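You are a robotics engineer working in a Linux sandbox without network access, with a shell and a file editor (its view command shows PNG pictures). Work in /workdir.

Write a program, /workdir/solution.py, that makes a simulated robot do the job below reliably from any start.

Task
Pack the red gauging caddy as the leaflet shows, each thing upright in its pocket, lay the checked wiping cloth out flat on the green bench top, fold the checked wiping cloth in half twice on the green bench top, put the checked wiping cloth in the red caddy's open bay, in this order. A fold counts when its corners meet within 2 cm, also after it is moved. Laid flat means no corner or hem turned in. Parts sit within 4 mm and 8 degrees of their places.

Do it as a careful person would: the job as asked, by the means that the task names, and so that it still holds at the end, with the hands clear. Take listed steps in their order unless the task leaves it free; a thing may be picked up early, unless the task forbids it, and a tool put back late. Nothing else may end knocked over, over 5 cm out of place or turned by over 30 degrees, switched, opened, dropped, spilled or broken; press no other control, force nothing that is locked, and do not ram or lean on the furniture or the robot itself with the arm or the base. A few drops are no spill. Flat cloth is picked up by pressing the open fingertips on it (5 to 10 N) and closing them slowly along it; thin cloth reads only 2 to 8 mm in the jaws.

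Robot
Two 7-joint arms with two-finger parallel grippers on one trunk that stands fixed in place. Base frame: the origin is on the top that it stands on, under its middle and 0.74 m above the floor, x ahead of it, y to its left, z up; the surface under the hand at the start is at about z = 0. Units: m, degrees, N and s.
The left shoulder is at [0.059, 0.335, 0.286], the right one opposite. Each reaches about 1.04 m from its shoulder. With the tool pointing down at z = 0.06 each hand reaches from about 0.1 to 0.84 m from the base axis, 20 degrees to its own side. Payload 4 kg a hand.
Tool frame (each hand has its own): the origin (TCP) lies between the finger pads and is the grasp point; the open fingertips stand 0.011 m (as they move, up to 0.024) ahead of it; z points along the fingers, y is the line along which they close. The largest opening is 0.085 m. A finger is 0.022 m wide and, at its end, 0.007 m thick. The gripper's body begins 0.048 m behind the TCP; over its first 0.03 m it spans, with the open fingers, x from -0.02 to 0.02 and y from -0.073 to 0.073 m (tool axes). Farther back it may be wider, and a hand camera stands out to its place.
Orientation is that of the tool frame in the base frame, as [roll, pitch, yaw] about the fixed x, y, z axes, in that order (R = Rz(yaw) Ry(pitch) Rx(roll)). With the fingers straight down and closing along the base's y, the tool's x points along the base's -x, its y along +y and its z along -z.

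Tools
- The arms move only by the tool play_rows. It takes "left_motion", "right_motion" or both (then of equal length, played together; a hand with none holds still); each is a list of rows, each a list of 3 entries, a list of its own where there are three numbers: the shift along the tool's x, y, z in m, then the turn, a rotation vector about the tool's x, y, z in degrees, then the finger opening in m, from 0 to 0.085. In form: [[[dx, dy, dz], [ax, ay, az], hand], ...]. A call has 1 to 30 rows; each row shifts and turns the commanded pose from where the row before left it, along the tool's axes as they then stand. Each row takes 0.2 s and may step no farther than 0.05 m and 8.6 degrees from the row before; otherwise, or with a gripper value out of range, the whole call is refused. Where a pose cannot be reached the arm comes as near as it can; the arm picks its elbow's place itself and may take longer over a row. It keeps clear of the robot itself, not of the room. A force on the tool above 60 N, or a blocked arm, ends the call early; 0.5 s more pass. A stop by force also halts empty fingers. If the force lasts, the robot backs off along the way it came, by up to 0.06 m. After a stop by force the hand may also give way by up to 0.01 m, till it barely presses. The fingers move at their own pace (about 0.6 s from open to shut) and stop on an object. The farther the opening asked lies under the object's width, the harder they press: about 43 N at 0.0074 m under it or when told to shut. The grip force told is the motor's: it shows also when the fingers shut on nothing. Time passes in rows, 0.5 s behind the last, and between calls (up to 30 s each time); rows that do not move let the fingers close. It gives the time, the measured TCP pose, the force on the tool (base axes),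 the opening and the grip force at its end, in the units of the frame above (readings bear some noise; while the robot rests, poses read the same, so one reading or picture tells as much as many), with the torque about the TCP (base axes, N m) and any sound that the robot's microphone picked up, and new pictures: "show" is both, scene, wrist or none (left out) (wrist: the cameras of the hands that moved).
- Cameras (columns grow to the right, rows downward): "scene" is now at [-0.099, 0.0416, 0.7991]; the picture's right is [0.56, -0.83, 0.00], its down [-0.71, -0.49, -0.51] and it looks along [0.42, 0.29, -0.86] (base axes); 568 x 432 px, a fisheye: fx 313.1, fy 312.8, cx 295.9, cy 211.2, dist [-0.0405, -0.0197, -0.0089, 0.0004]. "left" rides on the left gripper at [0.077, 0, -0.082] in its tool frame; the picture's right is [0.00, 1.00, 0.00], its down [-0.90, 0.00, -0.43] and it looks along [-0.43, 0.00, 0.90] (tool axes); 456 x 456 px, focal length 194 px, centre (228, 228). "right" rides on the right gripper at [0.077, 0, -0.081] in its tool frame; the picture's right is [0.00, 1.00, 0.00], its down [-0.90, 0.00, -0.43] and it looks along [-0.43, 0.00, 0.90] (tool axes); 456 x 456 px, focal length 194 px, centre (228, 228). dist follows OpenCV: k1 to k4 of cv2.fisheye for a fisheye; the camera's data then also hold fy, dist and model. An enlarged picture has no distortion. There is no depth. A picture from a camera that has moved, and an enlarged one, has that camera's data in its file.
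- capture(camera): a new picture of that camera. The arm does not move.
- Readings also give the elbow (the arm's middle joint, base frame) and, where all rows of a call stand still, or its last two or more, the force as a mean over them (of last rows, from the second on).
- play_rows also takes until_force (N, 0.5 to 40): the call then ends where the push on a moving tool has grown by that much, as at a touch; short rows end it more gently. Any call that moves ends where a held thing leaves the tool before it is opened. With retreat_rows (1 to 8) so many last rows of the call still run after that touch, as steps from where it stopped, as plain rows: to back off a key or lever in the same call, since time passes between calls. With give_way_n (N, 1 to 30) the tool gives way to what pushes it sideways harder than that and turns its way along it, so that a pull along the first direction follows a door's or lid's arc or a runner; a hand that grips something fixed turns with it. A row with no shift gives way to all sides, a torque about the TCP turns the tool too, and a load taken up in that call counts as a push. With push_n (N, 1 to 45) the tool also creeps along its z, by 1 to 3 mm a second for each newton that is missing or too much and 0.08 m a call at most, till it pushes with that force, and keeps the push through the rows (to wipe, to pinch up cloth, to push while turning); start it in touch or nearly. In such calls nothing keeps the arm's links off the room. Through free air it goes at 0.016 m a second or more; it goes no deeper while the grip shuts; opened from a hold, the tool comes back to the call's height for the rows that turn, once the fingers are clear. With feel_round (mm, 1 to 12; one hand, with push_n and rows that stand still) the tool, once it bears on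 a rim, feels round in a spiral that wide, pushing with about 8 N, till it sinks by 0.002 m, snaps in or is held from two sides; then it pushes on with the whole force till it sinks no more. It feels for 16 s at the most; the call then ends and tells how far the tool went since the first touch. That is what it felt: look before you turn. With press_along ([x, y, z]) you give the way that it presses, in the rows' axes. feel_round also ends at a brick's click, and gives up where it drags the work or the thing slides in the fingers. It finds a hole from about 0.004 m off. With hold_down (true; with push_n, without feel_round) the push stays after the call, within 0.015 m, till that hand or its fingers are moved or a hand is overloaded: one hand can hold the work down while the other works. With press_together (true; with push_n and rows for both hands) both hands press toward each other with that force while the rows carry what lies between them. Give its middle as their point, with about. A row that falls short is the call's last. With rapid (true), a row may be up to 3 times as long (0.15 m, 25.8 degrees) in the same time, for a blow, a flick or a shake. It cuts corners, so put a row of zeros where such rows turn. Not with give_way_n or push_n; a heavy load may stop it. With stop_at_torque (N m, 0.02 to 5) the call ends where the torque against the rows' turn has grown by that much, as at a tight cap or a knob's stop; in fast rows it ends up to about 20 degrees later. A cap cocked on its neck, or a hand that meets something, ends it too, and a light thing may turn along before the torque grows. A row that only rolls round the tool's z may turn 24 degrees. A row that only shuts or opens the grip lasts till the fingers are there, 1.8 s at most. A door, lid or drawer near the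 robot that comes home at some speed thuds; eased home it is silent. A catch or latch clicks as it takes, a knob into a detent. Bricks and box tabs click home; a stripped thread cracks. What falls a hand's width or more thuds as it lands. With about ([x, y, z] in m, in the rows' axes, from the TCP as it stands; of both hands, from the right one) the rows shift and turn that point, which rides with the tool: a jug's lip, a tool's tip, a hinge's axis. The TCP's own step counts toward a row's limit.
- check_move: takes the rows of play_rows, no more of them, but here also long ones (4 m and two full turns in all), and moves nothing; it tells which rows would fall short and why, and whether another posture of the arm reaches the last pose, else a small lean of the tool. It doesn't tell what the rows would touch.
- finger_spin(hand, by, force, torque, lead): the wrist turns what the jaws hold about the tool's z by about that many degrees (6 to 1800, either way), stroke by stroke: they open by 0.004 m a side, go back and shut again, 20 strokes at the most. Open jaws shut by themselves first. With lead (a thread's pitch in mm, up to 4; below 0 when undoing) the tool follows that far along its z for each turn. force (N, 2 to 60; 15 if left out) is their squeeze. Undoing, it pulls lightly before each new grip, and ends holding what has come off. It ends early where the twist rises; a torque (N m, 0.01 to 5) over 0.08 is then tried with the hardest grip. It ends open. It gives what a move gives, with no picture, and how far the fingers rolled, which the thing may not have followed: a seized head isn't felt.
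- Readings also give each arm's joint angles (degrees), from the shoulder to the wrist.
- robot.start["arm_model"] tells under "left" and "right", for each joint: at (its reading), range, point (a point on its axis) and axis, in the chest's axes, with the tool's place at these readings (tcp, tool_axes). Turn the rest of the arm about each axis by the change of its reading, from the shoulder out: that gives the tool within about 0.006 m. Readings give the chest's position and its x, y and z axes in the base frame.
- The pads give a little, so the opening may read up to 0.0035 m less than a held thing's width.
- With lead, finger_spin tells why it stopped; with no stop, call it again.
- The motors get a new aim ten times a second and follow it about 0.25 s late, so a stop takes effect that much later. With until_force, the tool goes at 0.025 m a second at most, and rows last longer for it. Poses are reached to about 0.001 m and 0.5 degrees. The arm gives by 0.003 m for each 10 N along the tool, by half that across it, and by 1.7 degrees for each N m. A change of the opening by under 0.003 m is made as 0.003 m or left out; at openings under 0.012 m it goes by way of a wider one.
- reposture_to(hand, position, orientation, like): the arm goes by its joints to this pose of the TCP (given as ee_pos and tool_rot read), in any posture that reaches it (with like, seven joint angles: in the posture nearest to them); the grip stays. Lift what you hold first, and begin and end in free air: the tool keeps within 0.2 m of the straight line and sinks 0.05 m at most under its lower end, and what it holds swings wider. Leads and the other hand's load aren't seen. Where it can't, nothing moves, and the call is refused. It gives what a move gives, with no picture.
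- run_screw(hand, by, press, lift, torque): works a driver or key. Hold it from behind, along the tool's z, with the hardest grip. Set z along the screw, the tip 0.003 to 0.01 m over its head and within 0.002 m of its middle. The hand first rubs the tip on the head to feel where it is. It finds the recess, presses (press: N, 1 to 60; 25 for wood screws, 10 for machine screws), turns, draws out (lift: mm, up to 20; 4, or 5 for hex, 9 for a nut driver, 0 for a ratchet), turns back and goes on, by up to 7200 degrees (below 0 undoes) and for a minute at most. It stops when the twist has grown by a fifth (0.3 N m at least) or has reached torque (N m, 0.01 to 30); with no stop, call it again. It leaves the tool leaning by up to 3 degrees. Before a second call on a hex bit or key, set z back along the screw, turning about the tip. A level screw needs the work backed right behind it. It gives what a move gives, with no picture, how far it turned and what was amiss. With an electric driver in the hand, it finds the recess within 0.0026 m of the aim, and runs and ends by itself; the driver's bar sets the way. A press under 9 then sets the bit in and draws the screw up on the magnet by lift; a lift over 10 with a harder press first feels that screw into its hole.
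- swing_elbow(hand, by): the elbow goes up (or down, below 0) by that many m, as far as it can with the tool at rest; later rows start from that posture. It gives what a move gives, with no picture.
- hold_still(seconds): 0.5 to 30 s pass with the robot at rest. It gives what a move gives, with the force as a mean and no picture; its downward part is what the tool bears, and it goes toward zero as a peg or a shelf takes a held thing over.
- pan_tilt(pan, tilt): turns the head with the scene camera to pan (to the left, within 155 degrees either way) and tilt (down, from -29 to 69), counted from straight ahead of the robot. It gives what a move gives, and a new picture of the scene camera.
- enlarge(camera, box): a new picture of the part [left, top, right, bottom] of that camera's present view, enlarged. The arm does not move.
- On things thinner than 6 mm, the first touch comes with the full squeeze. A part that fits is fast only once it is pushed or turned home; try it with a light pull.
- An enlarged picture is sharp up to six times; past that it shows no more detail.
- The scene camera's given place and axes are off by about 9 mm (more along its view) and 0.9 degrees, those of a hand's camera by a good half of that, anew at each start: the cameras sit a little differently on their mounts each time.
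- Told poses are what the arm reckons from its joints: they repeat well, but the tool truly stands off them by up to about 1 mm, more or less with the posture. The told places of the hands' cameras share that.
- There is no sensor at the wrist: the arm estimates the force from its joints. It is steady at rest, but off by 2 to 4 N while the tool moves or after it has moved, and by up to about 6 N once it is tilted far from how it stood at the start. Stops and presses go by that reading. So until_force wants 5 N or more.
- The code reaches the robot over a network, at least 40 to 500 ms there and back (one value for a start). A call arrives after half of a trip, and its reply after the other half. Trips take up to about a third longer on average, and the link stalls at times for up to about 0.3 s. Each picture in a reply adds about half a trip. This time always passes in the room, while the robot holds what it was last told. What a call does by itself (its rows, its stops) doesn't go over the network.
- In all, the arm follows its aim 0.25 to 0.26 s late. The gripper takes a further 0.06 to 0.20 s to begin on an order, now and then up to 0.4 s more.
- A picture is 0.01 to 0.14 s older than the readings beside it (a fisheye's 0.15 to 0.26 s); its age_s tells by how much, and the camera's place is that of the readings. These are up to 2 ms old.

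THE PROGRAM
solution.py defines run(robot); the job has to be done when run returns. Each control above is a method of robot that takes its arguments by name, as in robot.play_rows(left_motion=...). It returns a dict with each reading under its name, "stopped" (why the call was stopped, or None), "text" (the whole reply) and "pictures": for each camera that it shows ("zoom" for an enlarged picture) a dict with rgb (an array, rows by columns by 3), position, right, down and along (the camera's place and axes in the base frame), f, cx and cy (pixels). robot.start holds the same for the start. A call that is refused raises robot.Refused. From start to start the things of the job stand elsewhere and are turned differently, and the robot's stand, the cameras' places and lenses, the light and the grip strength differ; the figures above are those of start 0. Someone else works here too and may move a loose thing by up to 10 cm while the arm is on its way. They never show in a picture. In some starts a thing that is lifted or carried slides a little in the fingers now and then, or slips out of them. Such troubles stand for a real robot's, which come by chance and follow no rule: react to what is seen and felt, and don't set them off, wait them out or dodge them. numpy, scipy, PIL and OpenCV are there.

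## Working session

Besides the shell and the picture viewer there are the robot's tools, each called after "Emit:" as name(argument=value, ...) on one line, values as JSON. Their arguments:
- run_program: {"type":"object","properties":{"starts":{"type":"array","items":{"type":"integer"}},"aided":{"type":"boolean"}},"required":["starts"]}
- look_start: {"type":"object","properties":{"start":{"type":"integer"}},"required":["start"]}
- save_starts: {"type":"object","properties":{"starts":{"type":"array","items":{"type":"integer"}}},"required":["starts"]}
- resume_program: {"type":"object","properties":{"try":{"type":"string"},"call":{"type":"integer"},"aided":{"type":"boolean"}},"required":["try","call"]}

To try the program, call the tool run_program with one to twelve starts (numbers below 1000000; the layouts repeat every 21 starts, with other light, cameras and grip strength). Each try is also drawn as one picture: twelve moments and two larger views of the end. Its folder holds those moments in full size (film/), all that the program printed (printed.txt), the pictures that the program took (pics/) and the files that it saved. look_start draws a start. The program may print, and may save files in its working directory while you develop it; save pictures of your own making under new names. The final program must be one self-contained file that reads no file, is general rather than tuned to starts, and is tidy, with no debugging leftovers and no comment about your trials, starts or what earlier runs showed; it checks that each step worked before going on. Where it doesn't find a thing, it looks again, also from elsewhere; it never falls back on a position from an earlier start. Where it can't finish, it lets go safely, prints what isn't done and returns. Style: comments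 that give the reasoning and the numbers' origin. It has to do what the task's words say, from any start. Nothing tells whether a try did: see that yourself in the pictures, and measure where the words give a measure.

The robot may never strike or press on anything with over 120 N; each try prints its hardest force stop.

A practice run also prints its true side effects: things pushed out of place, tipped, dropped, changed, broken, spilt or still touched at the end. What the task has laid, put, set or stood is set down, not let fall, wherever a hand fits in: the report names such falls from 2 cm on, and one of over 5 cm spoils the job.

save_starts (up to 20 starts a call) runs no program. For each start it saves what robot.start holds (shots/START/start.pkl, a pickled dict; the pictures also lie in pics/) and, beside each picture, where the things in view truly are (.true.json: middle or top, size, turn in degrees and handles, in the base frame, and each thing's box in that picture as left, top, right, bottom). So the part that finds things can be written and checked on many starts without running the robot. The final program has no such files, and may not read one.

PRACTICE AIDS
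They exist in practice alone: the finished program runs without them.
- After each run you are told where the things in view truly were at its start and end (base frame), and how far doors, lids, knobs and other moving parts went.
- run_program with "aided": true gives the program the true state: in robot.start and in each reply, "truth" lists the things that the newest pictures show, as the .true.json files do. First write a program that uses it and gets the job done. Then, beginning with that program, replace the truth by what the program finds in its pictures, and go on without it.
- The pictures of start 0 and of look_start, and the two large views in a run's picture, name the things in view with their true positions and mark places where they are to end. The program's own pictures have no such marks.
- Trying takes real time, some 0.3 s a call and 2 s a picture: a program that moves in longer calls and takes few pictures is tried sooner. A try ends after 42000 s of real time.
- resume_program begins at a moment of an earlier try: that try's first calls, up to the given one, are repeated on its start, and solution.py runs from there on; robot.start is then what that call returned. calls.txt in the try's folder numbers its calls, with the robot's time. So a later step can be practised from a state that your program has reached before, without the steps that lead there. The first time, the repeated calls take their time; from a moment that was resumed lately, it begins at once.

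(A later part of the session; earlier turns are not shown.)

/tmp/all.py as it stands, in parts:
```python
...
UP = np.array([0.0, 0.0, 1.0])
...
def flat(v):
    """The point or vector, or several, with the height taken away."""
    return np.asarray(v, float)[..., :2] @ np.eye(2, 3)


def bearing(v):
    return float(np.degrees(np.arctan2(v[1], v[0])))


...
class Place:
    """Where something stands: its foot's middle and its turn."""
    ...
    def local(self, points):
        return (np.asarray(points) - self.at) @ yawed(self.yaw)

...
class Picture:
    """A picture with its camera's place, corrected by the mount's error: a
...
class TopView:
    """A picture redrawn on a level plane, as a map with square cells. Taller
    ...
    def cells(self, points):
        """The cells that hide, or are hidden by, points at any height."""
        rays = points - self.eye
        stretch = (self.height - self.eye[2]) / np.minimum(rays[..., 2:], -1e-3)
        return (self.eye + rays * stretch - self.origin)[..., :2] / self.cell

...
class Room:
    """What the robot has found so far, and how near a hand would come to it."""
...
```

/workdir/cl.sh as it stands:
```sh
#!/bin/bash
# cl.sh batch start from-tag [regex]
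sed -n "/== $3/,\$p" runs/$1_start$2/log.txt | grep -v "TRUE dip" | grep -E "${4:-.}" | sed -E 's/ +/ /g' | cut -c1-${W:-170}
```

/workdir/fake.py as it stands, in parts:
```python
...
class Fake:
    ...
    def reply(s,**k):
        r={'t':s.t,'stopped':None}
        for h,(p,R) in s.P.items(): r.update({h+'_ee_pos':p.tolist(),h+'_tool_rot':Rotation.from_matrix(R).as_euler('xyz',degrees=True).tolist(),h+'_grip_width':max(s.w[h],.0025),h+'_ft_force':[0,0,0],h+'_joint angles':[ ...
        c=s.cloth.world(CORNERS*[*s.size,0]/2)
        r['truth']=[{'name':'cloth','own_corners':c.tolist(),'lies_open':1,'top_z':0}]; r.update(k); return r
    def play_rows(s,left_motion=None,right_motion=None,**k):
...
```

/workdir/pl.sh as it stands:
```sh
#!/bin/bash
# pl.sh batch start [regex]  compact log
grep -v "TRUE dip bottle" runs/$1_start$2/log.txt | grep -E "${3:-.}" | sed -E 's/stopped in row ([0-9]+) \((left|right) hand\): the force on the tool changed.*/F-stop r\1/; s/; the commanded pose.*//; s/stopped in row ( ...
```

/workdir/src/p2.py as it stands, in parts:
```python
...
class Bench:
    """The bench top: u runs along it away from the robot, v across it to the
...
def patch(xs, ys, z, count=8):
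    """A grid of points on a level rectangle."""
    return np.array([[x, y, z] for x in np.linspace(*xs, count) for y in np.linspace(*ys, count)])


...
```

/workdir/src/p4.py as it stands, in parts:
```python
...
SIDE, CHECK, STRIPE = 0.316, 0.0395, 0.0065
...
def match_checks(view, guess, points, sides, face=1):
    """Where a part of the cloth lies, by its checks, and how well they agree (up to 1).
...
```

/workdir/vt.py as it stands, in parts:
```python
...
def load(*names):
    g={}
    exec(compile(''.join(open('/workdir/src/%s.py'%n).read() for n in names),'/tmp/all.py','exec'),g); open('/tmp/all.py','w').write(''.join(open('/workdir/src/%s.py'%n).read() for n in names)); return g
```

View /tmp/a.png

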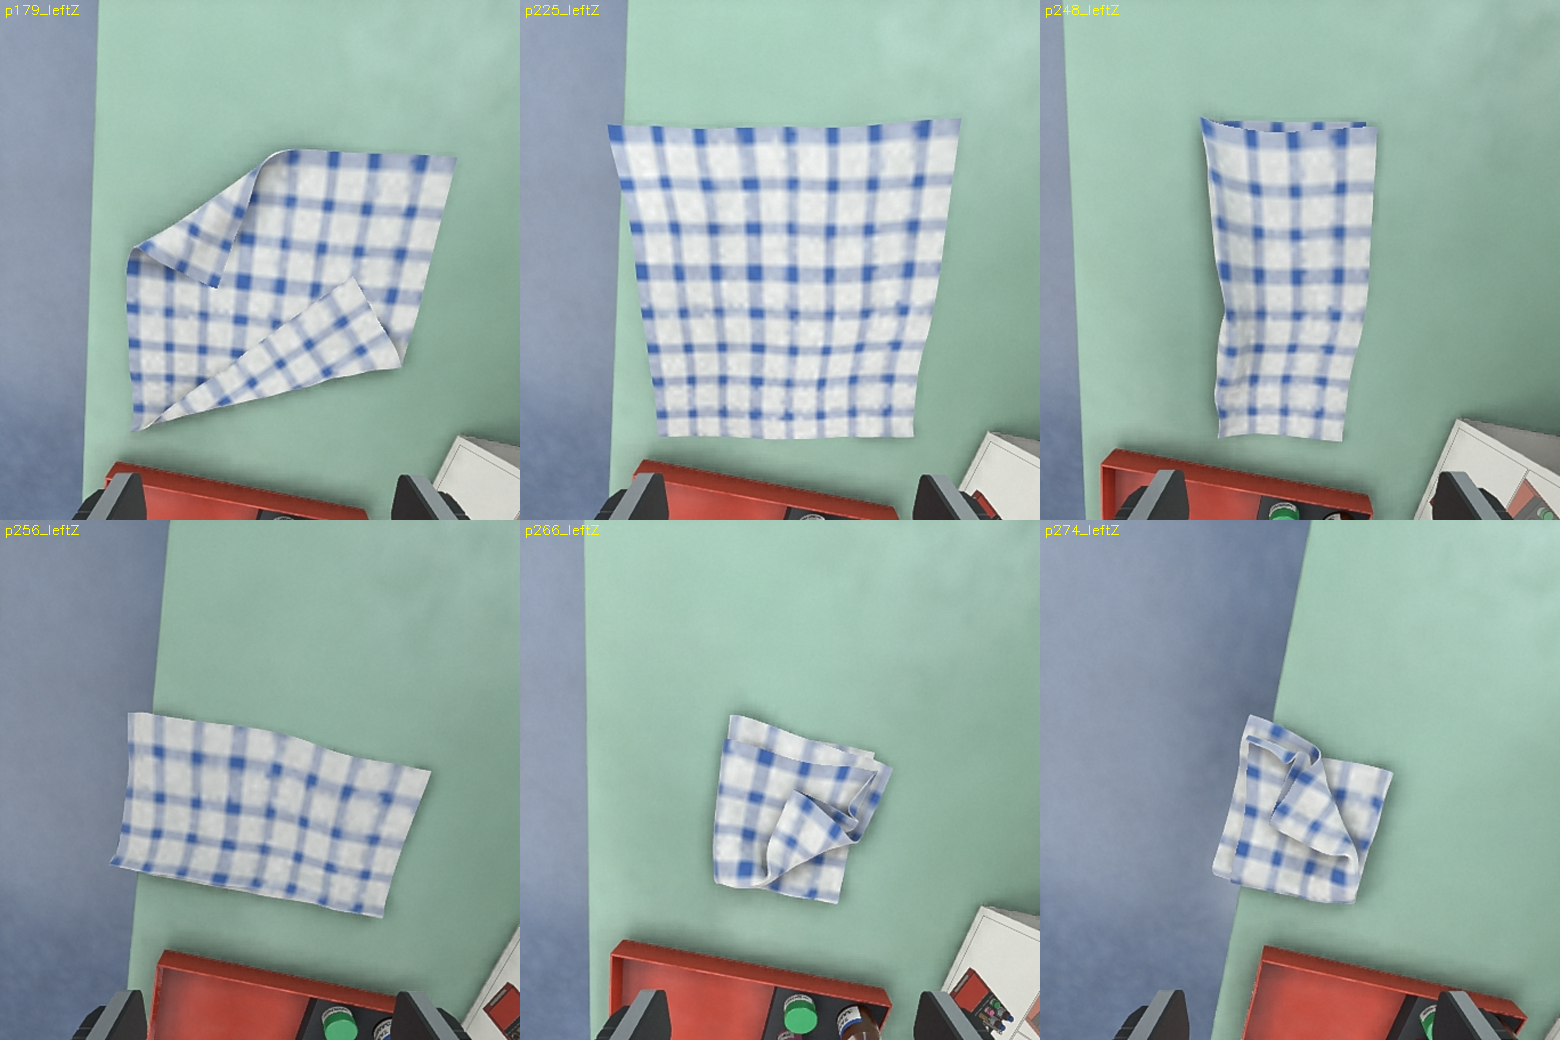

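```bash
cd /workdir; grep -h "faces" runs/025_start*/log.txt | cut -c1-80 | head -8; f=$(ls runs/025_start*/log.txt | head -1); for f in $(grep -l "BAY" runs/025_start*/log.txt | head -3); do echo $f; grep -E "M1|strip|held|F2|slid|BAY" $f | grep -v pr | cut -c1-130; done; for s in 70 74 75; do echo "--$s"; W=130 ./cl.sh 028 $s spread "see #|CL (turn|brush)|flaps|slide|pinch|fills|sheet" ; done
```

```text
  faces 2.4 F [-6.1, 2.5, 1.9]
  faces 4.3 F [-4.6, 4.6, 1.8]
  faces 2.3 F [-5.9, 1.7, -0.6]
  faces 3.9 F [-6.7, 3.1, -1.9]
  faces 2.3 F [-7.9, 5.2, -0.3]
  faces 3.9 F [-3.7, 5.3, -0.9]
  faces 3.2 F [-5.3, 5.6, -1.7]
  faces 12.2 F [-1.8, 6.0, -5.8]
runs/025_start45/log.txt
M1 2-1:10,-3,12 3-0:9,1,2 0.53 0.017
  held length 30
strip  abs 808,312,-7 817,315,-3 828,-1,11 817,1,1
held   abs 807,316,2 816,317,5 828,-1,11 817,1,1
F2     max 12 | 0,0,6 5,-8,4 6,-10,3 -5,-5,1 | open 0.27 top 32
F2     abs 823,6,6 828,-2,4 829,-4,3 818,1,1
slid   max 13 | 0,0,0 8,4,-6 10,4,-8 6,-6,-6 | open 0.27 top 28
slid   abs 777,312,0 786,316,-6 787,316,-8 783,306,-6
held   max 15 | 0,0,11 9,5,9 11,4,8 5,-5,-1 | open 0.27 top 28
BAY    max 17 | 0,0,14 9,1,17 11,0,20 1,12,24 | open 0.20 top 42
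BAY    abs 528,49,14 537,49,17 540,49,20 529,61,24
runs/025_start46/log.txt
M1 2-1:22,-4,9 3-0:18,-5,2 0.53 0.03
  held length 27
strip  abs 807,313,-7 826,311,1 829,-5,8 809,-1,1
held   abs 806,317,1 827,312,2 829,-5,8 809,-1,1
F2     max 22 | 0,0,6 14,-4,4 13,-8,3 -8,-2,1 | open 0.28 top 29
F2     abs 816,-1,6 830,-6,4 829,-9,3 808,-4,1
slid   max 21 | 0,0,3 4,8,-13 8,7,-13 4,-9,-2 | open 0.27 top 26
slid   abs 779,310,3 783,319,-13 787,317,-13 782,301,-2
held   max 24 | 0,0,19 6,15,14 11,9,14 5,-6,3 | open 0.28 top 25
BAY    max 22 | 0,0,14 5,-1,29 8,0,25 -8,11,18 | open 0.19 top 46
BAY    abs 532,49,14 537,49,29 540,49,25 523,61,18
runs/025_start48/log.txt
M1 2-1:6,-4,10 3-0:7,-3,3 0.52 0.017
  held length 29
strip  abs 808,313,-7 813,313,1 829,-1,9 822,3,1
held   abs 806,317,2 812,315,6 829,-1,9 822,3,1
F2     max 12 | 0,0,7 4,-4,4 4,1,3 -2,6,1 | open 0.26 top 43
F2     abs 824,-4,7 828,-8,4 828,-4,3 822,2,1
slid   max 12 | 0,0,4 4,1,-4 -1,1,-6 -6,-5,-5 | open 0.26 top 43
slid   abs 789,311,4 793,312,-4 788,312,-6 783,306,-5
held   max 14 | 0,0,16 4,4,8 1,4,6 -6,-3,3 | open 0.26 top 43
BAY    max 12 | 0,0,15 6,1,17 4,1,19 -2,9,16 | open 0.25 top 43
BAY    abs 534,49,15 540,49,17 538,50,19 532,58,16
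--70
363.5 see #229 area 0.68 mid 826,43,0 edge 292.7 byaw 45.0 edge err 12.7
363.5 sheet 815,41,0 yaw 14.6 true in sheet 21,57 -148,160 40,-84 147,-160
363.5 flaps ['reach 211 err -1.5,-0.7', 'reach 174 err -1.1,-4.2']
373.4 slide 815,41,0 [('791,108,0', 10)]
376.2 see #237 area 0.67 mid 805,106,0 edge 289.7 byaw 45.0 edge err 9.7
376.2 sheet 792,100,0 yaw 22.8 true in sheet 25,57 -150,153 46,-78 152,-154
376.2 flaps ['reach 218 err -0.1,-0.8', 'reach 170 err -2.2,-3.3']
390.6 pinch left 846,38,0 w 2.8
407.5 CL turned 779,138,4 584,190,1 661,-115,15 960,-33,1 open 0.89 top 0.025
414.1 see #256 area 0.88 mid 759,61,0 edge 289.9 byaw 45.0 edge err 9.9
414.1 sheet 760,75,0 yaw 16.8 true in sheet 36,55 -135,161 -150,-153 160,-161
414.1 flaps ['reach 164 err -1.2,-4.4', 'reach 47 err 16.4,18.1']
422.8 CL brushed 868,280,48 621,246,1 697,-58,15 995,26,1 open 0.95 top 0.048
429.3 see #265 area 0.92 mid 801,127,0 edge 290.5 byaw 45.0 edge err 10.5
429.3 sheet 804,128,0 yaw 10.6 true in sheet 149,161 -159,150 -140,-163 168,-136
429.3 flaps ['reach 47 err -27.9,1.7']
438.0 CL brushed 921,313,-24 621,246,1 697,-58,15 994,25,1 open 0.97 top 0.015
441.8 see #271 area 0.93 mid 802,126,0 edge 290.5 byaw 45.0 edge err 10.5
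441.8 sheet 803,132,0 yaw 15.2 true in sheet 162,144 -146,158 -152,-156 157,-153
441.8 flaps []
451.1 slide 657,215,0 [('636,228,0', 0)]
454.1 see #279 area 0.94 mid 786,133,0 edge 289.0 byaw 45.0 edge err 9.0
454.1 sheet 788,141,0 yaw 15.0 true in sheet 159,136 -151,160 -152,-158 159,-156
454.1 fills True -1.5,8.1,0.2,3.0 beyond 1.7
465.3 slide 772,73,0 [('767,51,0', 0)]
470.1 see #287 area 0.95 mid 785,117,0 edge 290.2 byaw 45.0 edge err 10.2
470.1 sheet 785,120,0 yaw 13.2 true in sheet 158,165 -155,158 -148,-159 164,-147
470.1 fills True 1.4,3.8,3.1,11.1 beyond -3.1
482.7 pinch left 924,159,0 w 3.6
482.7 hem left sides [1 1] pinch - true middle -16.9,-2.4 hem len 312
496.3 pinch right 653,87,0 w 0.0
496.3 hem right sides [1 1] pinch - true middle 3.9,-1.8 hem len 318
531.6 see #320 area 0.87 mid 782,139,0 edge 290.3 byaw 45.0 edge err 10.3
531.6 sheet 788,143,0 yaw 19.2 true in sheet 152,127 -153,158 -145,-160 169,-126
531.6 fills False 0.8,6.6,7.7,30.2 beyond -5.4
--74
292.7 see #181 area 0.68 mid 832,44,0 edge 290.9 byaw 44.8 edge err 8.5
292.7 sheet 819,41,0 yaw 17.0 true in sheet 23,59 -146,160 43,-83 150,-159
292.7 flaps ['reach 213 err -1.2,-1.7', 'reach 173 err -0.2,-4.8']
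302.9 slide 819,41,0 [('790,103,0', 7)]
306.5 see #192 area 0.69 mid 831,44,0 edge 290.9 byaw 44.8 edge err 8.5
306.5 sheet 819,41,0 yaw 17.2 true in sheet 23,59 -145,161 44,-83 149,-160
306.5 flaps ['reach 212 err -1.4,-2.6', 'reach 172 err -0.6,-4.3']
314.5 slide 819,41,0 [('790,103,0', 6)]
318.1 see #203 area 0.70 mid 831,44,0 edge 290.9 byaw 44.8 edge err 8.5
318.1 sheet 816,42,0 yaw 16.8 true in sheet 25,57 -144,158 47,-85 153,-161
318.1 flaps ['reach 215 err -0.9,-2.5', 'reach 171 err -0.7,-3.7']
325.0 slide 816,42,0 [('790,103,0', 7)]
328.3 see #214 area 0.70 mid 831,44,0 edge 290.9 byaw 44.8 edge err 8.5
328.3 sheet 818,42,0 yaw 17.0 true in sheet 24,58 -145,160 44,-84 151,-160
328.3 flaps ['reach 214 err -1.7,-1.8', 'reach 171 err -0.5,-3.7']
335.4 slide 818,42,0 [('790,103,0', 7)]
338.6 see #225 area 0.69 mid 831,44,0 edge 290.9 byaw 44.8 edge err 8.5
338.6 sheet 818,41,0 yaw 17.0 true in sheet 24,58 -144,160 45,-84 151,-160
338.6 flaps ['reach 214 err -1.0,-1.9', 'reach 171 err -0.2,-4.1']
345.8 slide 818,41,0 [('790,103,0', 7)]
349.7 see #236 area 0.69 mid 831,44,0 edge 290.9 byaw 44.8 edge err 8.5
349.7 sheet 816,42,0 yaw 17.0 true in sheet 25,57 -143,158 46,-85 152,-161
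349.7 flaps ['reach 215 err -1.1,-2.0', 'reach 171 err -0.2,-4.2']
358.4 slide 816,42,0 [('790,103,0', 7)]
361.7 see #247 area 0.69 mid 831,44,0 edge 290.9 byaw 44.8 edge err 8.5
361.7 sheet 816,43,0 yaw 16.8 true in sheet 25,56 -144,158 46,-85 153,-161
361.7 flaps ['reach 215 err -1.1,-2.1', 'reach 171 err -0.8,-3.9']
368.6 slide 816,43,0 [('790,103,0', 7)]
371.9 see #258 area 0.92 mid 844,6,0 edge 290.9 byaw 44.8 edge err 8.5
371.9 sheet 875,-21,0 yaw 18.8 true in sheet -9,135 -174,242 8,-7 111,-87
371.9 flaps ['reach 118 err -33.6,5.1', 'reach 113 err -3.8,126.8']
379.5 slide 875,-21,0 [('790,103,0', 0)]
382.9 see #269 area 0.74 mid 818,49,0 edge 290.9 byaw 44.8 edge err 8.6
382.9 sheet 781,43,0 yaw 18.8 true in sheet 60,44 -105,151 76,-98 180,-178
382.9 flaps ['reach 228 err -41.0,-9.1', 'reach 148 err -51.4,-9.8']
391.9 slide 781,43,0 [('790,103,0', 4)]
396.4 see #280 area 0.68 mid 835,59,0 edge 290.9 byaw 44.8 edge err 8.5
396.4 sheet 822,53,0 yaw 17.2 true in sheet 25,61 -147,160 44,-78 145,-159
396.4 flaps ['reach 216 err 0.3,-1.4', 'reach 169 err 0.2,-4.5']
404.0 slide 822,53,0 [('790,103,0', 6)]
407.5 see #291 area 0.69 mid 833,59,0 edge 290.4 byaw 44.8 edge err 8.1
407.5 sheet 820,54,0 yaw 17.0 true in sheet 26,60 -146,158 45,-79 147,-160
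407.5 flaps ['reach 217 err -0.3,-1.3', 'reach 168 err -0.6,-3.7']
414.7 slide 820,54,0 [('790,103,0', 7)]
418.1 see #302 area 0.69 mid 833,58,0 edge 290.3 byaw 44.8 edge err 7.9
418.1 sheet 822,53,0 yaw 17.8 true in sheet 25,61 -146,162 43,-79 144,-161
418.1 flaps ['reach 215 err -1.0,-1.4', 'reach 169 err -0.5,-4.3']
425.7 slide 822,53,0 [('790,103,0', 6)]
--75
325.1 see #228 area 0.68 mid 838,94,0 edge 286.5 byaw 45.1 edge err 8.2
325.1 sheet 824,93,0 yaw 10.9 true in sheet 23,57 -145,160 45,-83 150,-161
325.1 flaps ['reach 215 err -0.4,-1.1', 'reach 172 err -0.5,-4.2']
332.8 slide 824,93,0 [('790,107,0', 16)]
335.4 see #236 area 0.68 mid 808,110,0 edge 286.5 byaw 45.1 edge err 8.1
335.4 sheet 794,107,0 yaw 22.9 true in sheet 24,54 -144,159 44,-81 149,-161
335.4 flaps ['reach 215 err 0.7,-1.8', 'reach 201 err -22.0,-36.3']
344.3 pinch left 849,41,0 w 2.6
359.7 CL turned 779,136,2 661,203,4 663,-111,15 954,-45,1 open 0.81 top 0.026
365.1 see #255 area 0.81 mid 769,56,0 edge 286.6 byaw 45.1 edge err 8.1
365.1 sheet 766,73,0 yaw 14.3 true in sheet 28,58 -70,152 -146,-152 153,-160
365.1 flaps ['reach 169 err -1.6,-5.5', 'reach 87 err -0.3,-2.1']
373.5 CL brushed 918,281,1 686,233,5 680,-81,16 969,-21,1 open 0.89 top 0.017
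377.2 see #261 area 0.88 mid 798,95,0 edge 286.6 byaw 45.1 edge err 8.2
377.2 sheet 793,101,0 yaw 12.9 true in sheet 162,148 -75,153 -151,-152 144,-159
377.2 flaps ['reach 78 err -4.0,-3.1']
385.8 CL brushed 846,313,-4 612,224,4 699,-81,15 953,20,1 open 0.91 top 0.017
390.6 see #267 area 0.89 mid 762,108,0 edge 286.6 byaw 45.1 edge err 8.1
390.6 sheet 766,109,0 yaw 18.9 true in sheet 142,167 -109,159 -126,-157 148,-145
390.6 flaps []
398.2 slide 616,182,0 [('594,193,0', 0)]
401.1 see #275 area 0.87 mid 743,117,0 edge 286.7 byaw 45.1 edge err 8.2
401.1 sheet 741,125,0 yaw 21.9 true in sheet 153,148 -97,157 -126,-158 145,-159
401.1 fills False 0.5,25.7,9.9,13.0 beyond 5.6
```

```bash
cd /workdir; W=140 ./cl.sh 028 74 spread "#|SHORT" | grep -v see | head -4; sed -n '175,195p' runs/028_start74/calls.txt | cut -c1-200; for s in 69 70 71 72 73 76 77 78; do echo "--$s $(./cl.sh 028 $s fold_once 'hem|pinch' | sed -E 's/^[0-9.]+ //; s/pinch - true middle//; s/sides//; s/hem len.*//; s/pinch (left|right) [0-9,-]+//' | tr '\n' ' ')"; done;  W=130 ./cl.sh 028 73 fold_once | tail -32
```

```text
290.5 SHORT left 1.5,-22.8,-1.9 [-175.5, -49.4, -89.0, 73.0, -50.8, 101.4, 16.3]
292.7 SHORT left -66.6,-10.8,-1.3 [-175.6, -49.4, -89.3, 72.3, -50.9, 101.5, 16.2]
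295.5 SHORT left -48.7,-14.1,168.4 [-175.4, -59.0, -87.5, 77.4, -59.8, 97.9, 3.5]
297.0 SHORT left -35.7,-12.9,157.4 [-175.2, -61.6, -92.6, 80.6, -61.9, 91.2, -5.0]
175 285.9 s enlarge
176 290.5 s play_rows
177 290.9 s capture
178 291.3 s enlarge
179 292.7 s play_rows
180 293.0 s capture
181 293.4 s enlarge
182 295.5 s play_rows
183 297.0 s play_rows
184 300.0 s play_rows
185 300.9 s play_rows
186 302.9 s play_rows
187 304.3 s play_rows
188 304.6 s capture
189 305.0 s enlarge
190 306.5 s play_rows
191 306.8 s capture
192 307.2 s enlarge
193 309.9 s play_rows
194 311.0 s play_rows
195 312.3 s play_rows
--69  w 4.3 hem left  [1 1]  -13.4,-2.0   w 4.3 hem right  [1 1]  8.8,-1.5  
--70  w 3.6 hem left  [1 1]  -16.9,-2.4   w 0.0 hem right  [1 1]  3.9,-1.8  
--71  w 2.3 hem left  [1 1]  -13.3,-3.5   w 2.3 hem right  [1 1]  5.5,-1.0  
--72  w 2.3 hem left  [1 1]  -15.3,-1.2   w 2.1 hem right  [1 1]  9.1,-2.6  
--73  w 3.3 hem left  [1 1]  -13.5,-1.7   w 4.5 hem right  [1 1]  8.5,-1.4   w 3.3 hem left  [1 1]  -11.3,-2.8   w 2.7 hem right  [1 1]  5.8,-0.8  
--76  w 2.7 hem left  [1 1]  -14.9,-2.8   w 2.4 hem right  [1 1]  7.6,-1.1  
--77  w 2.2 hem left  [1 1]  -15.2,-3.2   w 3.0 hem right  [1 1]  4.3,-2.9  
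--78  w 4.3 hem left  [1 1]  -13.9,-1.4   w 2.3 hem right  [1 1]  8.8,-1.3  
398.1 see #264 area 0.92 mid 772,133,0 edge 289.1 byaw 45.0 edge err 9.1
398.1 CL seen 898,317,-3 596,258,1 636,-22,13 950,9,1 open 0.95 top 0.018
398.1 sheet 772,134,0 yaw 6.8 true in sheet 147,167 -160,144 -154,-139 162,-145
398.1 fills True 0.6,14.1,16.0,13.3 beyond 4.4
404.6 #267 left 514.7,612.9,12.3 w 85.2 F [0.3 0.5 0.7] stopped in row 1 (left hand): the force on the tool changed by as much
407.2 slide 798,69,0 [('812,32,0', 0)]
410.9 see #272 area 0.98 mid 789,106,0 edge 288.8 byaw 45.0 edge err 8.8
410.9 CL seen 926,284,3 619,250,1 651,-60,13 966,-25,1 open 1.0 top 0.013
410.9 sheet 788,107,0 yaw 6.6 true in sheet 158,160 -151,162 -155,-150 162,-152
410.9 fills True 0.2,8.0,3.7,5.6 beyond 3.3
418.6 #278 left 568.8,745.1,25.7 w 38.4 F [-0.7 3.1 -0.7] stopped in row 1 (left hand): the force on the tool changed by as much
421.1 pinch left 935,125,0 w 3.3
421.1 hem left sides [1 1] pinch - true middle -11.3,-2.8 hem len 312
436.8 #287 right 386.3,520.1,24.1 w 38.1 F [0.4 0.7 0.5] stopped in row 1 (right hand): the force on the tool changed by as muc
443.6 pinch right 656,96,0 w 2.7
443.6 hem right sides [1 1] pinch - true middle 5.8,-0.8 hem len 316
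447.1 CL both PAIRS 2-1 -2,-26 3-0 -15,-32 len 308 956,3,17 650,-66,4 653,-92,13 948,-32,21 open 0.14 top 0.171
452.6 CL both PAIRS 2-1 -10,-1 3-0 -8,-16 len 317 955,58,1 648,-20,1 639,-23,11 950,41,2 open 0.52 top 0.027
454.7 CL both PAIRS 2-1 -9,-1 3-0 -7,-16 len 317 955,58,1 648,-21,1 640,-23,12 951,40,2 open 0.53 top 0.029
463.6 see #295 area 0.52 mid 779,81,0 edge 289.4 byaw 45.0 edge err 9.4
463.6 CL seen PAIRS 2-1 -9,-1 3-0 -7,-16 len 317 955,58,1 648,-21,1 640,-23,12 951,40,2 open 0.53 top 0.029
463.6 == fold_again
463.6 rect 779,81,0 yaw 10.4 true in rect 168,-54 -147,-76 -156,-77 162,-71
463.6 fills True 1.0,0.2,3.3,10.9 beyond 8.1
469.8 #298 left 493.6,608.2,13.1 w 85.2 F [-0.8 0.7 0.2] stopped in row 1 (left hand): the force on the tool changed by as much
476.3 slide 779,81,0 [('761,115,0', 83), ('736,165,0', 83)]
478.5 see #303 area 0.47 mid 736,146,0 edge 289.7 byaw 45.0 edge err 9.7
478.5 CL seen PAIRS 2-1 -10,-0 3-0 10,-17 len 302 784,309,-35 822,21,1 823,11,12 800,321,-18 open 0.52 top 0.017
478.5 rect 737,125,0 yaw 93.6 true in rect 181,-59 -109,-78 -119,-79 192,-76
478.5 fills False 0.5,31.4,35.8,0.8 beyond 4.4
478.5 GIVEUP the cloth's fold is not neat
478.5 real 2546.6395938396454
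```

```bash
cd /workdir; cat vt.py | head -30; cat > off.py <<'E'
# offline access to whole-try pictures
from vt import *
globals().update(load('p0','p1','p2','p3','p4','p5')); np.set_printoptions(precision=1,suppress=True,linewidth=200)
BM = np.array([[1, 1, 0], [-1, 1, 0], [0, 0, 2 ** .5]]) / 2 ** .5
def recs(run): return [dict(json.loads(l),dir='runs/'+run) for l in open('runs/%s/data.jsonl'%run)]
def pic(d):
    data=dict(d['cam']); data['rgb']=cv2.imread(d['dir']+'/'+d['file'])[:,:,::-1]
    car=np.array([data['right'],data['down'],data['along']]).T if d['camera']=='scene' else Rotation.from_euler('xyz',d['rot'],degrees=True).as_matrix()
    return Picture(data,car,np.array(d['mount']))
def cloth(d): return next((t for t in d['truth'] or [] if 'cloth' in t['name']),None)
def room(D):
    lf=[t for d in D for t in d['truth'] or [] if t['name']=='leaflet'][0]
    return Room(Bench(45,-.24,1.24,-.42,.289),Place(np.array([.269,.375,0]),45),Place(flat(lf['centre']),lf['yaw']+180))
def draw(v,pts=(),col=(0,0,255),im=None):
    if im is None: im=np.ascontiguousarray(v.rgb[...,::-1]).astype(np.uint8)
    for p in getattr(v,'outline',[]): x,y=v.cells(p+UP*v.height).round().astype(int); im[y,x]=(0,255,255)
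    for p in pts: cv2.circle(im,tuple(v.cells(np.array(p)).round().astype(int).tolist()),3,col,1)
    return im
def sheet(ims,cols,size,out='/tmp/a.png'):
    ims=[cv2.resize(i,(size,size),interpolation=cv2.INTER_AREA) for i in ims]
    while len(ims)%cols: ims.append(ims[0]*0)
    cv2.imwrite(out,np.vstack([np.hstack(ims[i:i+cols]) for i in range(0,len(ims),cols)]))
E
cat > /tmp/h1.py <<'E'
import sys; sys.path.insert(0,'/workdir')
from off import *
ims=[]
for s in (69,70,77):
    D=[d for d in recs('028_start%d'%s) if d['tag']=='fold_once' and 'Z' in d['file'] and d['pos'][2]<.2]
    for d in D[:2]:
        C=np.array(cloth(d)['own_corners']); yaw=bearing(C[0]+C[3]-C[1]-C[2]); end=1 if d['camera']=='left' else -1
        m=flat((C[0]+C[3])/2 if end>0 else (C[1]+C[2])/2)+UP*.002; middle=Place(m,yaw)
        checks = patch((-0.004 * end, -0.055 * end), (-CHECK, CHECK), 0, 20)
        v=TopView(pic(d),m,.1,.0005); b,a=match_checks(v,middle,checks,np.array([1,1])); print(s,d['file'],middle.local(b.at)*1000,b.yaw-yaw,a)
        im=draw(v,[m]); draw(v,[b.at],(0,255,0),im); ims.append(im)
sheet(ims,3,400)
E
python /tmp/h1.py
```

```text
# offline helpers for vision tests
import json,pickle,glob,sys,time
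src=''.join(open('/workdir/src/%s.py'%n).read() for n in sys.argv[1].split(',')) if False else None
def load(*names):
    g={}
    exec(compile(''.join(open('/workdir/src/%s.py'%n).read() for n in names),'/tmp/all.py','exec'),g); open('/tmp/all.py','w').write(''.join(open('/workdir/src/%s.py'%n).read() for n in names)); return g
69 p228_leftZ.png [-1.   0.2  0. ] 1.1999999999999957 0.7605905829298235
69 p237_rightZ.png [-11.7   1.4   0. ] -2.1000000000000085 0.7852654499447937
70 p290_leftZ.png [-4.6  0.4  0. ] 0.6000000000000156 0.7500318240406549
77 p241_leftZ.png [-2.9 -1.1  0. ] 1.1999999999999886 0.7567007992177125
77 p250_rightZ.png [-15.9   0.4   0. ] -3.5999999999999943 0.7811651332918863
```

View /tmp/a.png

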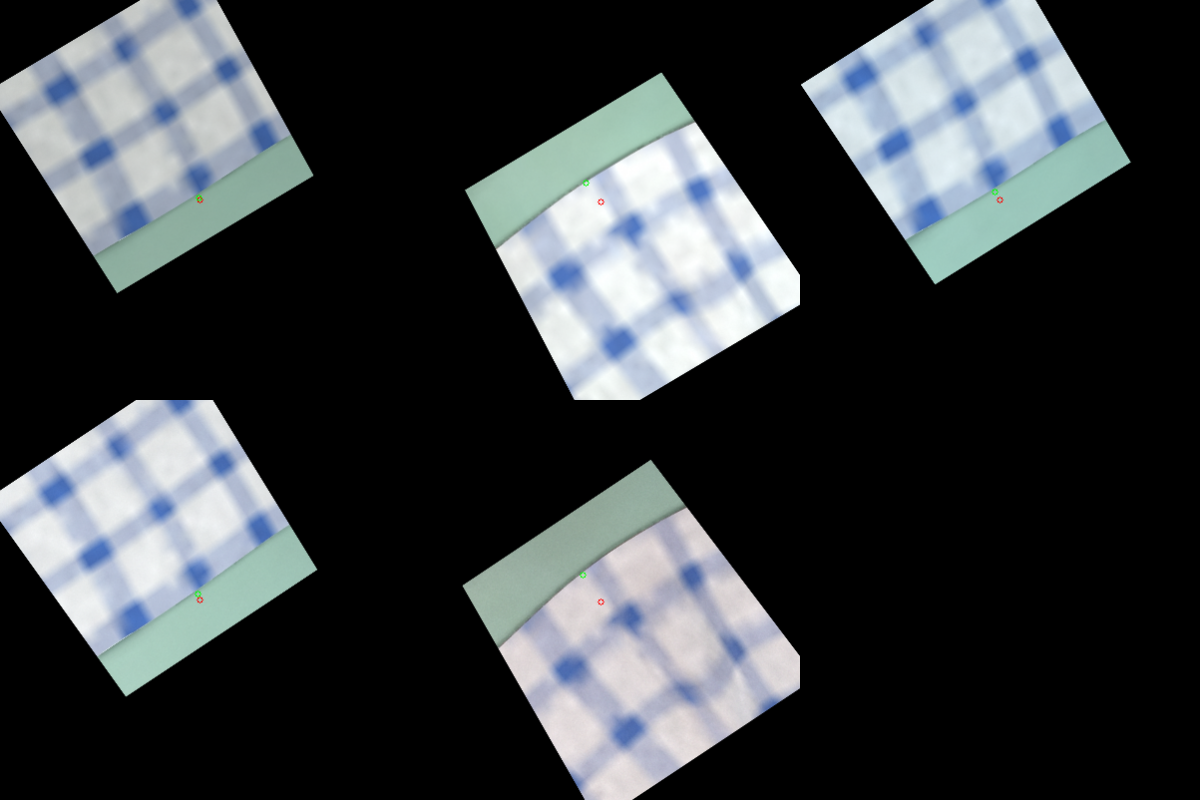

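```bash
cd /workdir; W=150 ./cl.sh 028 70 fold_once | sed -n '8,40p'; echo; W=150 ./cl.sh 028 73 fold_once | sed -n '5,16p'; grep -c SHORT runs/028*/log.txt; W=130 ./pl.sh 028 74 "plan|SHORT" | head -14
```

```text
470.1 sheet 785,120,0 yaw 13.2 true in sheet 158,165 -155,158 -148,-159 164,-147
470.1 fills True 1.4,3.8,3.1,11.1 beyond -3.1
480.1 #293 left 537.3,760.6,25.3 w 37.6 F [1.6 1.3 0.8] stopped in row 1 (left hand): the force on the tool changed by as much
482.7 pinch left 924,159,0 w 3.6
482.7 hem left sides [1 1] pinch - true middle -16.9,-2.4 hem len 312
487.7 SHORT right 9.6,-25.4,11.4 [85.3, 33.2, 17.0, 89.5, 4.0, 18.5, -20.1]
489.1 SHORT right -36.9,-100.0,125.1 [85.2, 33.4, 16.9, 89.4, 3.9, 18.4, -20.1]
491.7 SHORT right -93.5,-188.9,166.3 [85.2, 33.3, 17.0, 89.4, 3.9, 18.4, -20.1]
492.7 SHORT right -93.5,-188.9,207.3 [85.2, 33.3, 17.0, 89.4, 3.9, 18.4, -20.1]
493.7 SHORT right -93.5,-188.9,222.3 [85.2, 33.3, 17.0, 89.4, 3.9, 18.4, -20.1]
496.3 pinch right 653,87,0 w 0.0
496.3 hem right sides [1 1] pinch - true middle 3.9,-1.8 hem len 318
504.0 SHORT right -0.1,-0.3,-14.2 [85.1, 31.7, 16.8, 87.6, 4.2, 21.7, -19.7]
514.3 #310 left 561.9,742.2,26.0 w 12.4 F [ 1.3 -0.5 0.3] stopped in row 1 (left hand): the force on the tool changed by as much
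525.0 #315 left 430.2,517.7,26.0 w 12.4 F [0.4 0.5 0.7] stopped in row 1 (left hand): the force on the tool changed by as much
531.6 see #320 area 0.87 mid 782,139,0 edge 290.3 byaw 45.0 edge err 10.3
531.6 CL seen 890,313,-40 591,242,1 704,-56,12 989,80,1 open 0.94 top 0.016
531.6 sheet 788,143,0 yaw 19.2 true in sheet 152,127 -153,158 -145,-160 169,-126
531.6 fills False 0.8,6.6,7.7,30.2 beyond -5.4
531.6 GIVEUP the cloth does not lie flat
531.6 real 2319.462415933609

336.2 slide 804,138,0 [('827,168,0', 0)]
338.5 see #230 area 0.97 mid 779,110,0 edge 289.2 byaw 45.0 edge err 9.2
338.5 CL seen 902,298,3 595,236,1 667,-73,14 969,-4,1 open 0.99 top 0.014
338.5 sheet 780,113,0 yaw 12.8 true in sheet 161,154 -152,161 -151,-156 158,-156
338.5 fills True 0.6,5.9,0.5,2.5 beyond 1.6
346.3 #236 left 548.7,747.8,25.5 w 38.4 F [-0.7 1.9 -0.2] stopped in row 1 (left hand): the force on the tool changed by as much
349.1 pinch left 923,142,0 w 3.3
349.1 hem left sides [1 1] pinch - true middle -13.5,-1.7 hem len 310
361.7 #245 right 390.8,505.2,24.7 w 37.5 F [-2.8 -0.6 -0.5] stopped in row 1 (right hand): the force on the tool changed by as muc
364.0 pinch right 648,84,0 w 4.5
364.0 hem right sides [1 1] pinch - true middle 8.5,-1.4 hem len 319
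370.6 SHORT right 0.2,-3.0,-9.5 [75.6, 73.8, 16.5, 35.9, -7.1, 31.6, -13.9]
runs/028_start43/log.txt:0
runs/028_start50/log.txt:5
runs/028_start69/log.txt:0
runs/028_start70/log.txt:12
runs/028_start71/log.txt:2
runs/028_start72/log.txt:0
runs/028_start73/log.txt:1
runs/028_start74/log.txt:68
runs/028_start75/log.txt:1
runs/028_start76/log.txt:0
runs/028_start77/log.txt:0
runs/028_start78/log.txt:1
290.5 SHORT left 1.5,-22.8,-1.9 [-175.5, -49.4, -89.0, 73.0, -50.8, 101.4, 16.3]
292.7 SHORT left -66.6,-10.8,-1.3 [-175.6, -49.4, -89.3, 72.3, -50.9, 101.5, 16.2]
295.5 SHORT left -48.7,-14.1,168.4 [-175.4, -59.0, -87.5, 77.4, -59.8, 97.9, 3.5]
297.0 SHORT left -35.7,-12.9,157.4 [-175.2, -61.6, -92.6, 80.6, -61.9, 91.2, -5.0]
300.0 SHORT left -23.8,-10.7,118.7 [-175.4, -74.3, -83.6, 81.7, -75.2, 97.2, -9.7]
302.9 SHORT left -1.2,-0.6,-33.2 [-175.3, -69.9, -86.2, 81.0, -70.7, 95.4, -12.4]
304.3 SHORT left 43.2,-13.3,-136.3 [-175.4, -62.2, -93.2, 80.7, -62.5, 90.1, -9.2]
306.5 SHORT left -22.7,-1.3,-116.2 [-175.1, -66.7, -83.2, 78.3, -68.4, 98.9, -3.8]
309.9 SHORT left -20.3,-10.1,91.4 [-175.3, -68.7, -87.1, 79.7, -69.8, 94.9, -11.7]
311.0 SHORT left -15.6,-9.3,99.4 [-175.3, -74.0, -85.1, 80.9, -75.1, 95.6, -15.4]
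312.3 SHORT left -13.3,-9.9,102.8 [-175.2, -75.0, -85.8, 81.1, -75.9, 94.8, -16.5]
314.5 SHORT left -1.1,0.1,-27.9 [-175.4, -70.2, -88.2, 80.0, -71.0, 93.5, -18.7]
315.9 SHORT left 52.2,-11.8,-149.0 [-175.2, -69.9, -84.3, 79.8, -71.0, 96.9, -12.9]
318.1 SHORT left -21.2,10.2,-126.5 [-175.4, -64.8, -88.9, 77.1, -65.6, 94.9, -10.7]
```

```bash
cd /workdir; for s in 69 70 71 72 73 74 75 76 77 78; do echo "--$s $(sed '/== spread/,$d' runs/028_start$s/log.txt | grep -E 'confirm False|take .*False|put_in .*False|is_seated .*False|SHORT|left the tool|TRUE (dip tape|water|fuel|dip weight|safety|cased|gaug|leaf|bottle)|plan .*None|missing \[.[a-z]' | sed -E 's/ +/ /g' | cut -c1-110 | head -8)"; done; W=150 ./pl.sh 028 43 "confirm|plan|take|put_in|seated|survey|calib|locate" | head -40
```

```text
--69 
--70 192.6 TRUE fuel paste tub 168.0,-101.0,29.0 > 96.0,-146.0,29.0 tilt 0 yaw 146.0 foot 0.0
203.1 SHORT left -92.6,-816.8,-113.1 [89.5, 22.1, 24.0, 91.9, -9.3, 68.4, 8.7]
205.9 SHORT left -92.7,-816.9,-113.0 [89.5, 22.1, 24.0, 91.9, -9.3, 68.4, 8.7]
224.6 SHORT left -117.4,-429.2,73.8 [101.7, 24.7, 45.5, 94.0, -18.6, 69.1, -2.9]
233.6 TRUE fuel paste tub 95.0,-146.0,139.0 > 97.0,-148.0,29.0 tilt 1 yaw 146.0 foot 0.0
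240.3 SHORT left -141.0,-855.7,-114.2 [104.4, 27.0, 37.7, 87.8, -17.0, 70.8, 5.7]
243.2 SHORT left -141.1,-855.7,-114.1 [104.4, 27.0, 37.7, 87.8, -17.0, 70.8, 5.7]
--71  85.8 SHORT left -190.3,-416.2,62.9 [43.9, 27.4, -37.2, 90.3, 17.2, 68.4, -9.7]
100.8 SHORT left 5.8,-791.2,-109.8 [38.4, 26.3, -32.6, 87.8, 14.9, 70.1, -7.9]
164.1 #81 left 238.6,177.0,141.5 w 34.8 F [-0.8 -0.8 1.7] stopped in row 5 (left hand): the held thing left th
351.1 #189 left 301.4,118.0,180.1 w 24.1 F [ 0. -3.1 0.8] stopped in row 5 (left hand): the held thing left th
--72 
--73 178.5 TRUE fuel paste tub -5.0,275.0,139.0 > 307.0,283.0,163.0 tilt 16 yaw 91.0 foot 0.13
180.2 TRUE fuel paste tub 307.0,283.0,163.0 > 325.0,346.0,137.0 tilt 4 yaw 110.0 foot 0.107
181.9 TRUE fuel paste tub 325.0,346.0,137.0 > 325.0,347.0,83.0 tilt 4 yaw 110.0 foot 0.052
--74 
--75 136.6 TRUE water paste tub 264.0,-77.0,26.0 > 288.0,12.0,26.0 tilt 0 yaw 177.0 foot 0.0
203.9 TRUE fuel paste tub 95.0,240.0,140.0 > 262.0,301.0,139.0 tilt 5 yaw -136.0 foot 0.108
203.9 SHORT right -59.3,-43.1,-0.1 [110.2, 45.4, 48.6, 90.6, -27.2, 26.9, -14.0]
213.3 TRUE fuel paste tub 94.0,240.0,139.0 > 95.0,240.0,29.0 tilt 0 yaw -76.0 foot 0.0
--76 
--77 
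--78 180.0 TRUE fuel paste tub 253.0,-45.0,29.0 > 212.0,-103.0,29.0 tilt 0 yaw 28.0 foot 0.0
212.1 SHORT left 11.4,6.5,1.8 [21.3, 75.6, -98.2, 86.7, 61.6, 93.4, -112.4]
```

```bash
cd /workdir; W=140 ./pl.sh 028 70 | awk '$1>186 && $1<262' | grep -v "#"; echo; W=140 ./pl.sh 028 71 | awk '$1>60 && $1<112' | grep -v "#"; echo;  W=140 ./pl.sh 028 75 | awk '$1>192 && $1<250' | grep -v "#"
```

```text
192.6 TRUE fuel paste tub 168.0,-101.0,29.0 > 96.0,-146.0,29.0 tilt 0 yaw 146.0 foot 0.0
203.1 SHORT left -92.6,-816.8,-113.1 [89.5, 22.1, 24.0, 91.9, -9.3, 68.4, 8.7]
205.9 SHORT left -92.7,-816.9,-113.0 [89.5, 22.1, 24.0, 91.9, -9.3, 68.4, 8.7]
224.6 SHORT left -117.4,-429.2,73.8 [101.7, 24.7, 45.5, 94.0, -18.6, 69.1, -2.9]
233.6 TRUE fuel paste tub 95.0,-146.0,139.0 > 97.0,-148.0,29.0 tilt 1 yaw 146.0 foot 0.0
240.3 SHORT left -141.0,-855.7,-114.2 [104.4, 27.0, 37.7, 87.8, -17.0, 70.8, 5.7]
243.2 SHORT left -141.1,-855.7,-114.1 [104.4, 27.0, 37.7, 87.8, -17.0, 70.8, 5.7]

 85.8 SHORT left -190.3,-416.2,62.9 [43.9, 27.4, -37.2, 90.3, 17.2, 68.4, -9.7]
100.8 SHORT left 5.8,-791.2,-109.8 [38.4, 26.3, -32.6, 87.8, 14.9, 70.1, -7.9]

203.9 TRUE fuel paste tub 95.0,240.0,140.0 > 262.0,301.0,139.0 tilt 5 yaw -136.0 foot 0.108
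203.9 SHORT right -59.3,-43.1,-0.1 [110.2, 45.4, 48.6, 90.6, -27.2, 26.9, -14.0]
213.3 TRUE fuel paste tub 94.0,240.0,139.0 > 95.0,240.0,29.0 tilt 0 yaw -76.0 foot 0.0
221.1 check ["row 8, 9, 10, 11 (row 8: the arm would meet the robot's body; short by 0.01 m and 0.0 degrees; another postu
221.1 check ["row 8, 9, 10, 11 (row 8: the arm would meet the robot's body; short by 0.01 m and 0.0 degrees; another postu
221.1 check ["row 6, 7, 8, 9, 10, 12 (row 6: the arm would meet the robot's body; short by 0.012 m and 6.0 degrees; anothe
221.1 check ["row 6, 7, 8, 9, 10, 12, 13, 14, 15, 16, 17 (row 6: the arm would meet the robot's body; short by 0.01 m and 
221.1 check ["row 7, 8, 11, 12, 13, 14 (row 7: the arm would meet the robot's body; short by 0.003 m and 0.0 degrees; anot
221.1 check ["row 5, 6, 7, 8, 9, 10, 11 (row 5: the arm would meet the robot's body; short by 0.057 m and 6.0 degrees; ano
```

```bash
cd /workdir; W=130 ./pl.sh 028 43 | awk '$1<200' | grep -v "#" | head -32; echo; W=130 ./pl.sh 028 50 | grep -v "#" | sed -n '5,45p'
```

```text
 0.0 VAR 6 0.015 (0.03, 0.008)
184.4 check ['row 8, 9, 10, 11, 12, 13 (row 8: the arm would meet the other arm; short by 0.052 m and 7.0 degrees; another

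 78.3 TRUE bottle tilt 90 287.0,-82.0,23.0
 78.3 SHORT left -0.1,0.3,-50.2 [48.6, 25.5, -30.2, 90.0, 13.9, 68.1, -6.1]
 79.2 TRUE bottle tilt 90 287.0,-82.0,23.0
 80.1 TRUE bottle tilt 90 287.0,-82.0,23.0
 80.1 SHORT left -60.6,-814.9,-118.1 [48.6, 25.5, -30.2, 90.0, 13.9, 68.1, -6.1]
 80.1 TRUE bottle tilt 90 287.0,-82.0,23.0
 81.5 TRUE bottle tilt 90 287.0,-82.0,23.0
 82.5 TRUE bottle tilt 90 287.0,-82.0,23.0
 82.5 SHORT left -60.6,-814.9,-118.1 [48.6, 25.5, -30.2, 90.0, 13.9, 68.1, -6.1]
 82.5 TRUE bottle tilt 90 287.0,-82.0,23.0
 82.5 TRUE bottle tilt 90 287.0,-82.0,23.0
 82.5 TRUE bottle tilt 90 287.0,-82.0,23.0
 82.5 TRUE bottle tilt 90 287.0,-82.0,23.0
 82.5 TRUE bottle tilt 90 287.0,-82.0,23.0
 82.5 TRUE bottle tilt 90 287.0,-82.0,23.0
 82.5 TRUE bottle tilt 90 287.0,-82.0,23.0
 82.5 TRUE bottle tilt 90 287.0,-82.0,23.0
 82.5 TRUE bottle tilt 90 287.0,-82.0,23.0
 88.5 TRUE bottle tilt 90 287.0,-82.0,23.0
 89.4 TRUE bottle tilt 90 287.0,-82.0,23.0
 89.4 SHORT left -60.6,-814.9,-118.1 [48.6, 25.5, -30.2, 90.0, 13.9, 68.1, -6.1]
 90.5 TRUE bottle tilt 90 287.0,-82.0,23.0
 90.5 SHORT right 155.9,-413.5,194.9 [70.9, -9.0, 27.2, 74.1, 4.3, 114.0, -5.9]
 90.5 TRUE bottle tilt 90 287.0,-82.0,23.0
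 93.2 TRUE bottle tilt 90 287.0,-82.0,23.0
 93.2 TRUE bottle tilt 90 287.0,-82.0,23.0
100.3 TRUE bottle tilt 90 287.0,-82.0,23.0
103.2 TRUE bottle tilt 90 287.0,-82.0,23.0
103.2 TRUE bottle tilt 90 287.0,-82.0,23.0
106.8 TRUE bottle tilt 90 287.0,-82.0,23.0
110.1 TRUE bottle tilt 90 287.0,-82.0,23.0
110.1 TRUE bottle tilt 90 287.0,-82.0,23.0
114.1 TRUE bottle tilt 90 287.0,-82.0,23.0
118.6 TRUE bottle tilt 90 287.0,-82.0,23.0
118.6 TRUE bottle tilt 90 287.0,-82.0,23.0
123.6 TRUE bottle tilt 90 287.0,-82.0,23.0
128.9 TRUE bottle tilt 90 287.0,-82.0,23.0
128.9 TRUE bottle tilt 90 287.0,-82.0,23.0
135.0 TRUE bottle tilt 90 287.0,-82.0,23.0
138.9 TRUE bottle tilt 90 287.0,-82.0,23.0
138.9 TRUE bottle tilt 90 287.0,-82.0,23.0
```

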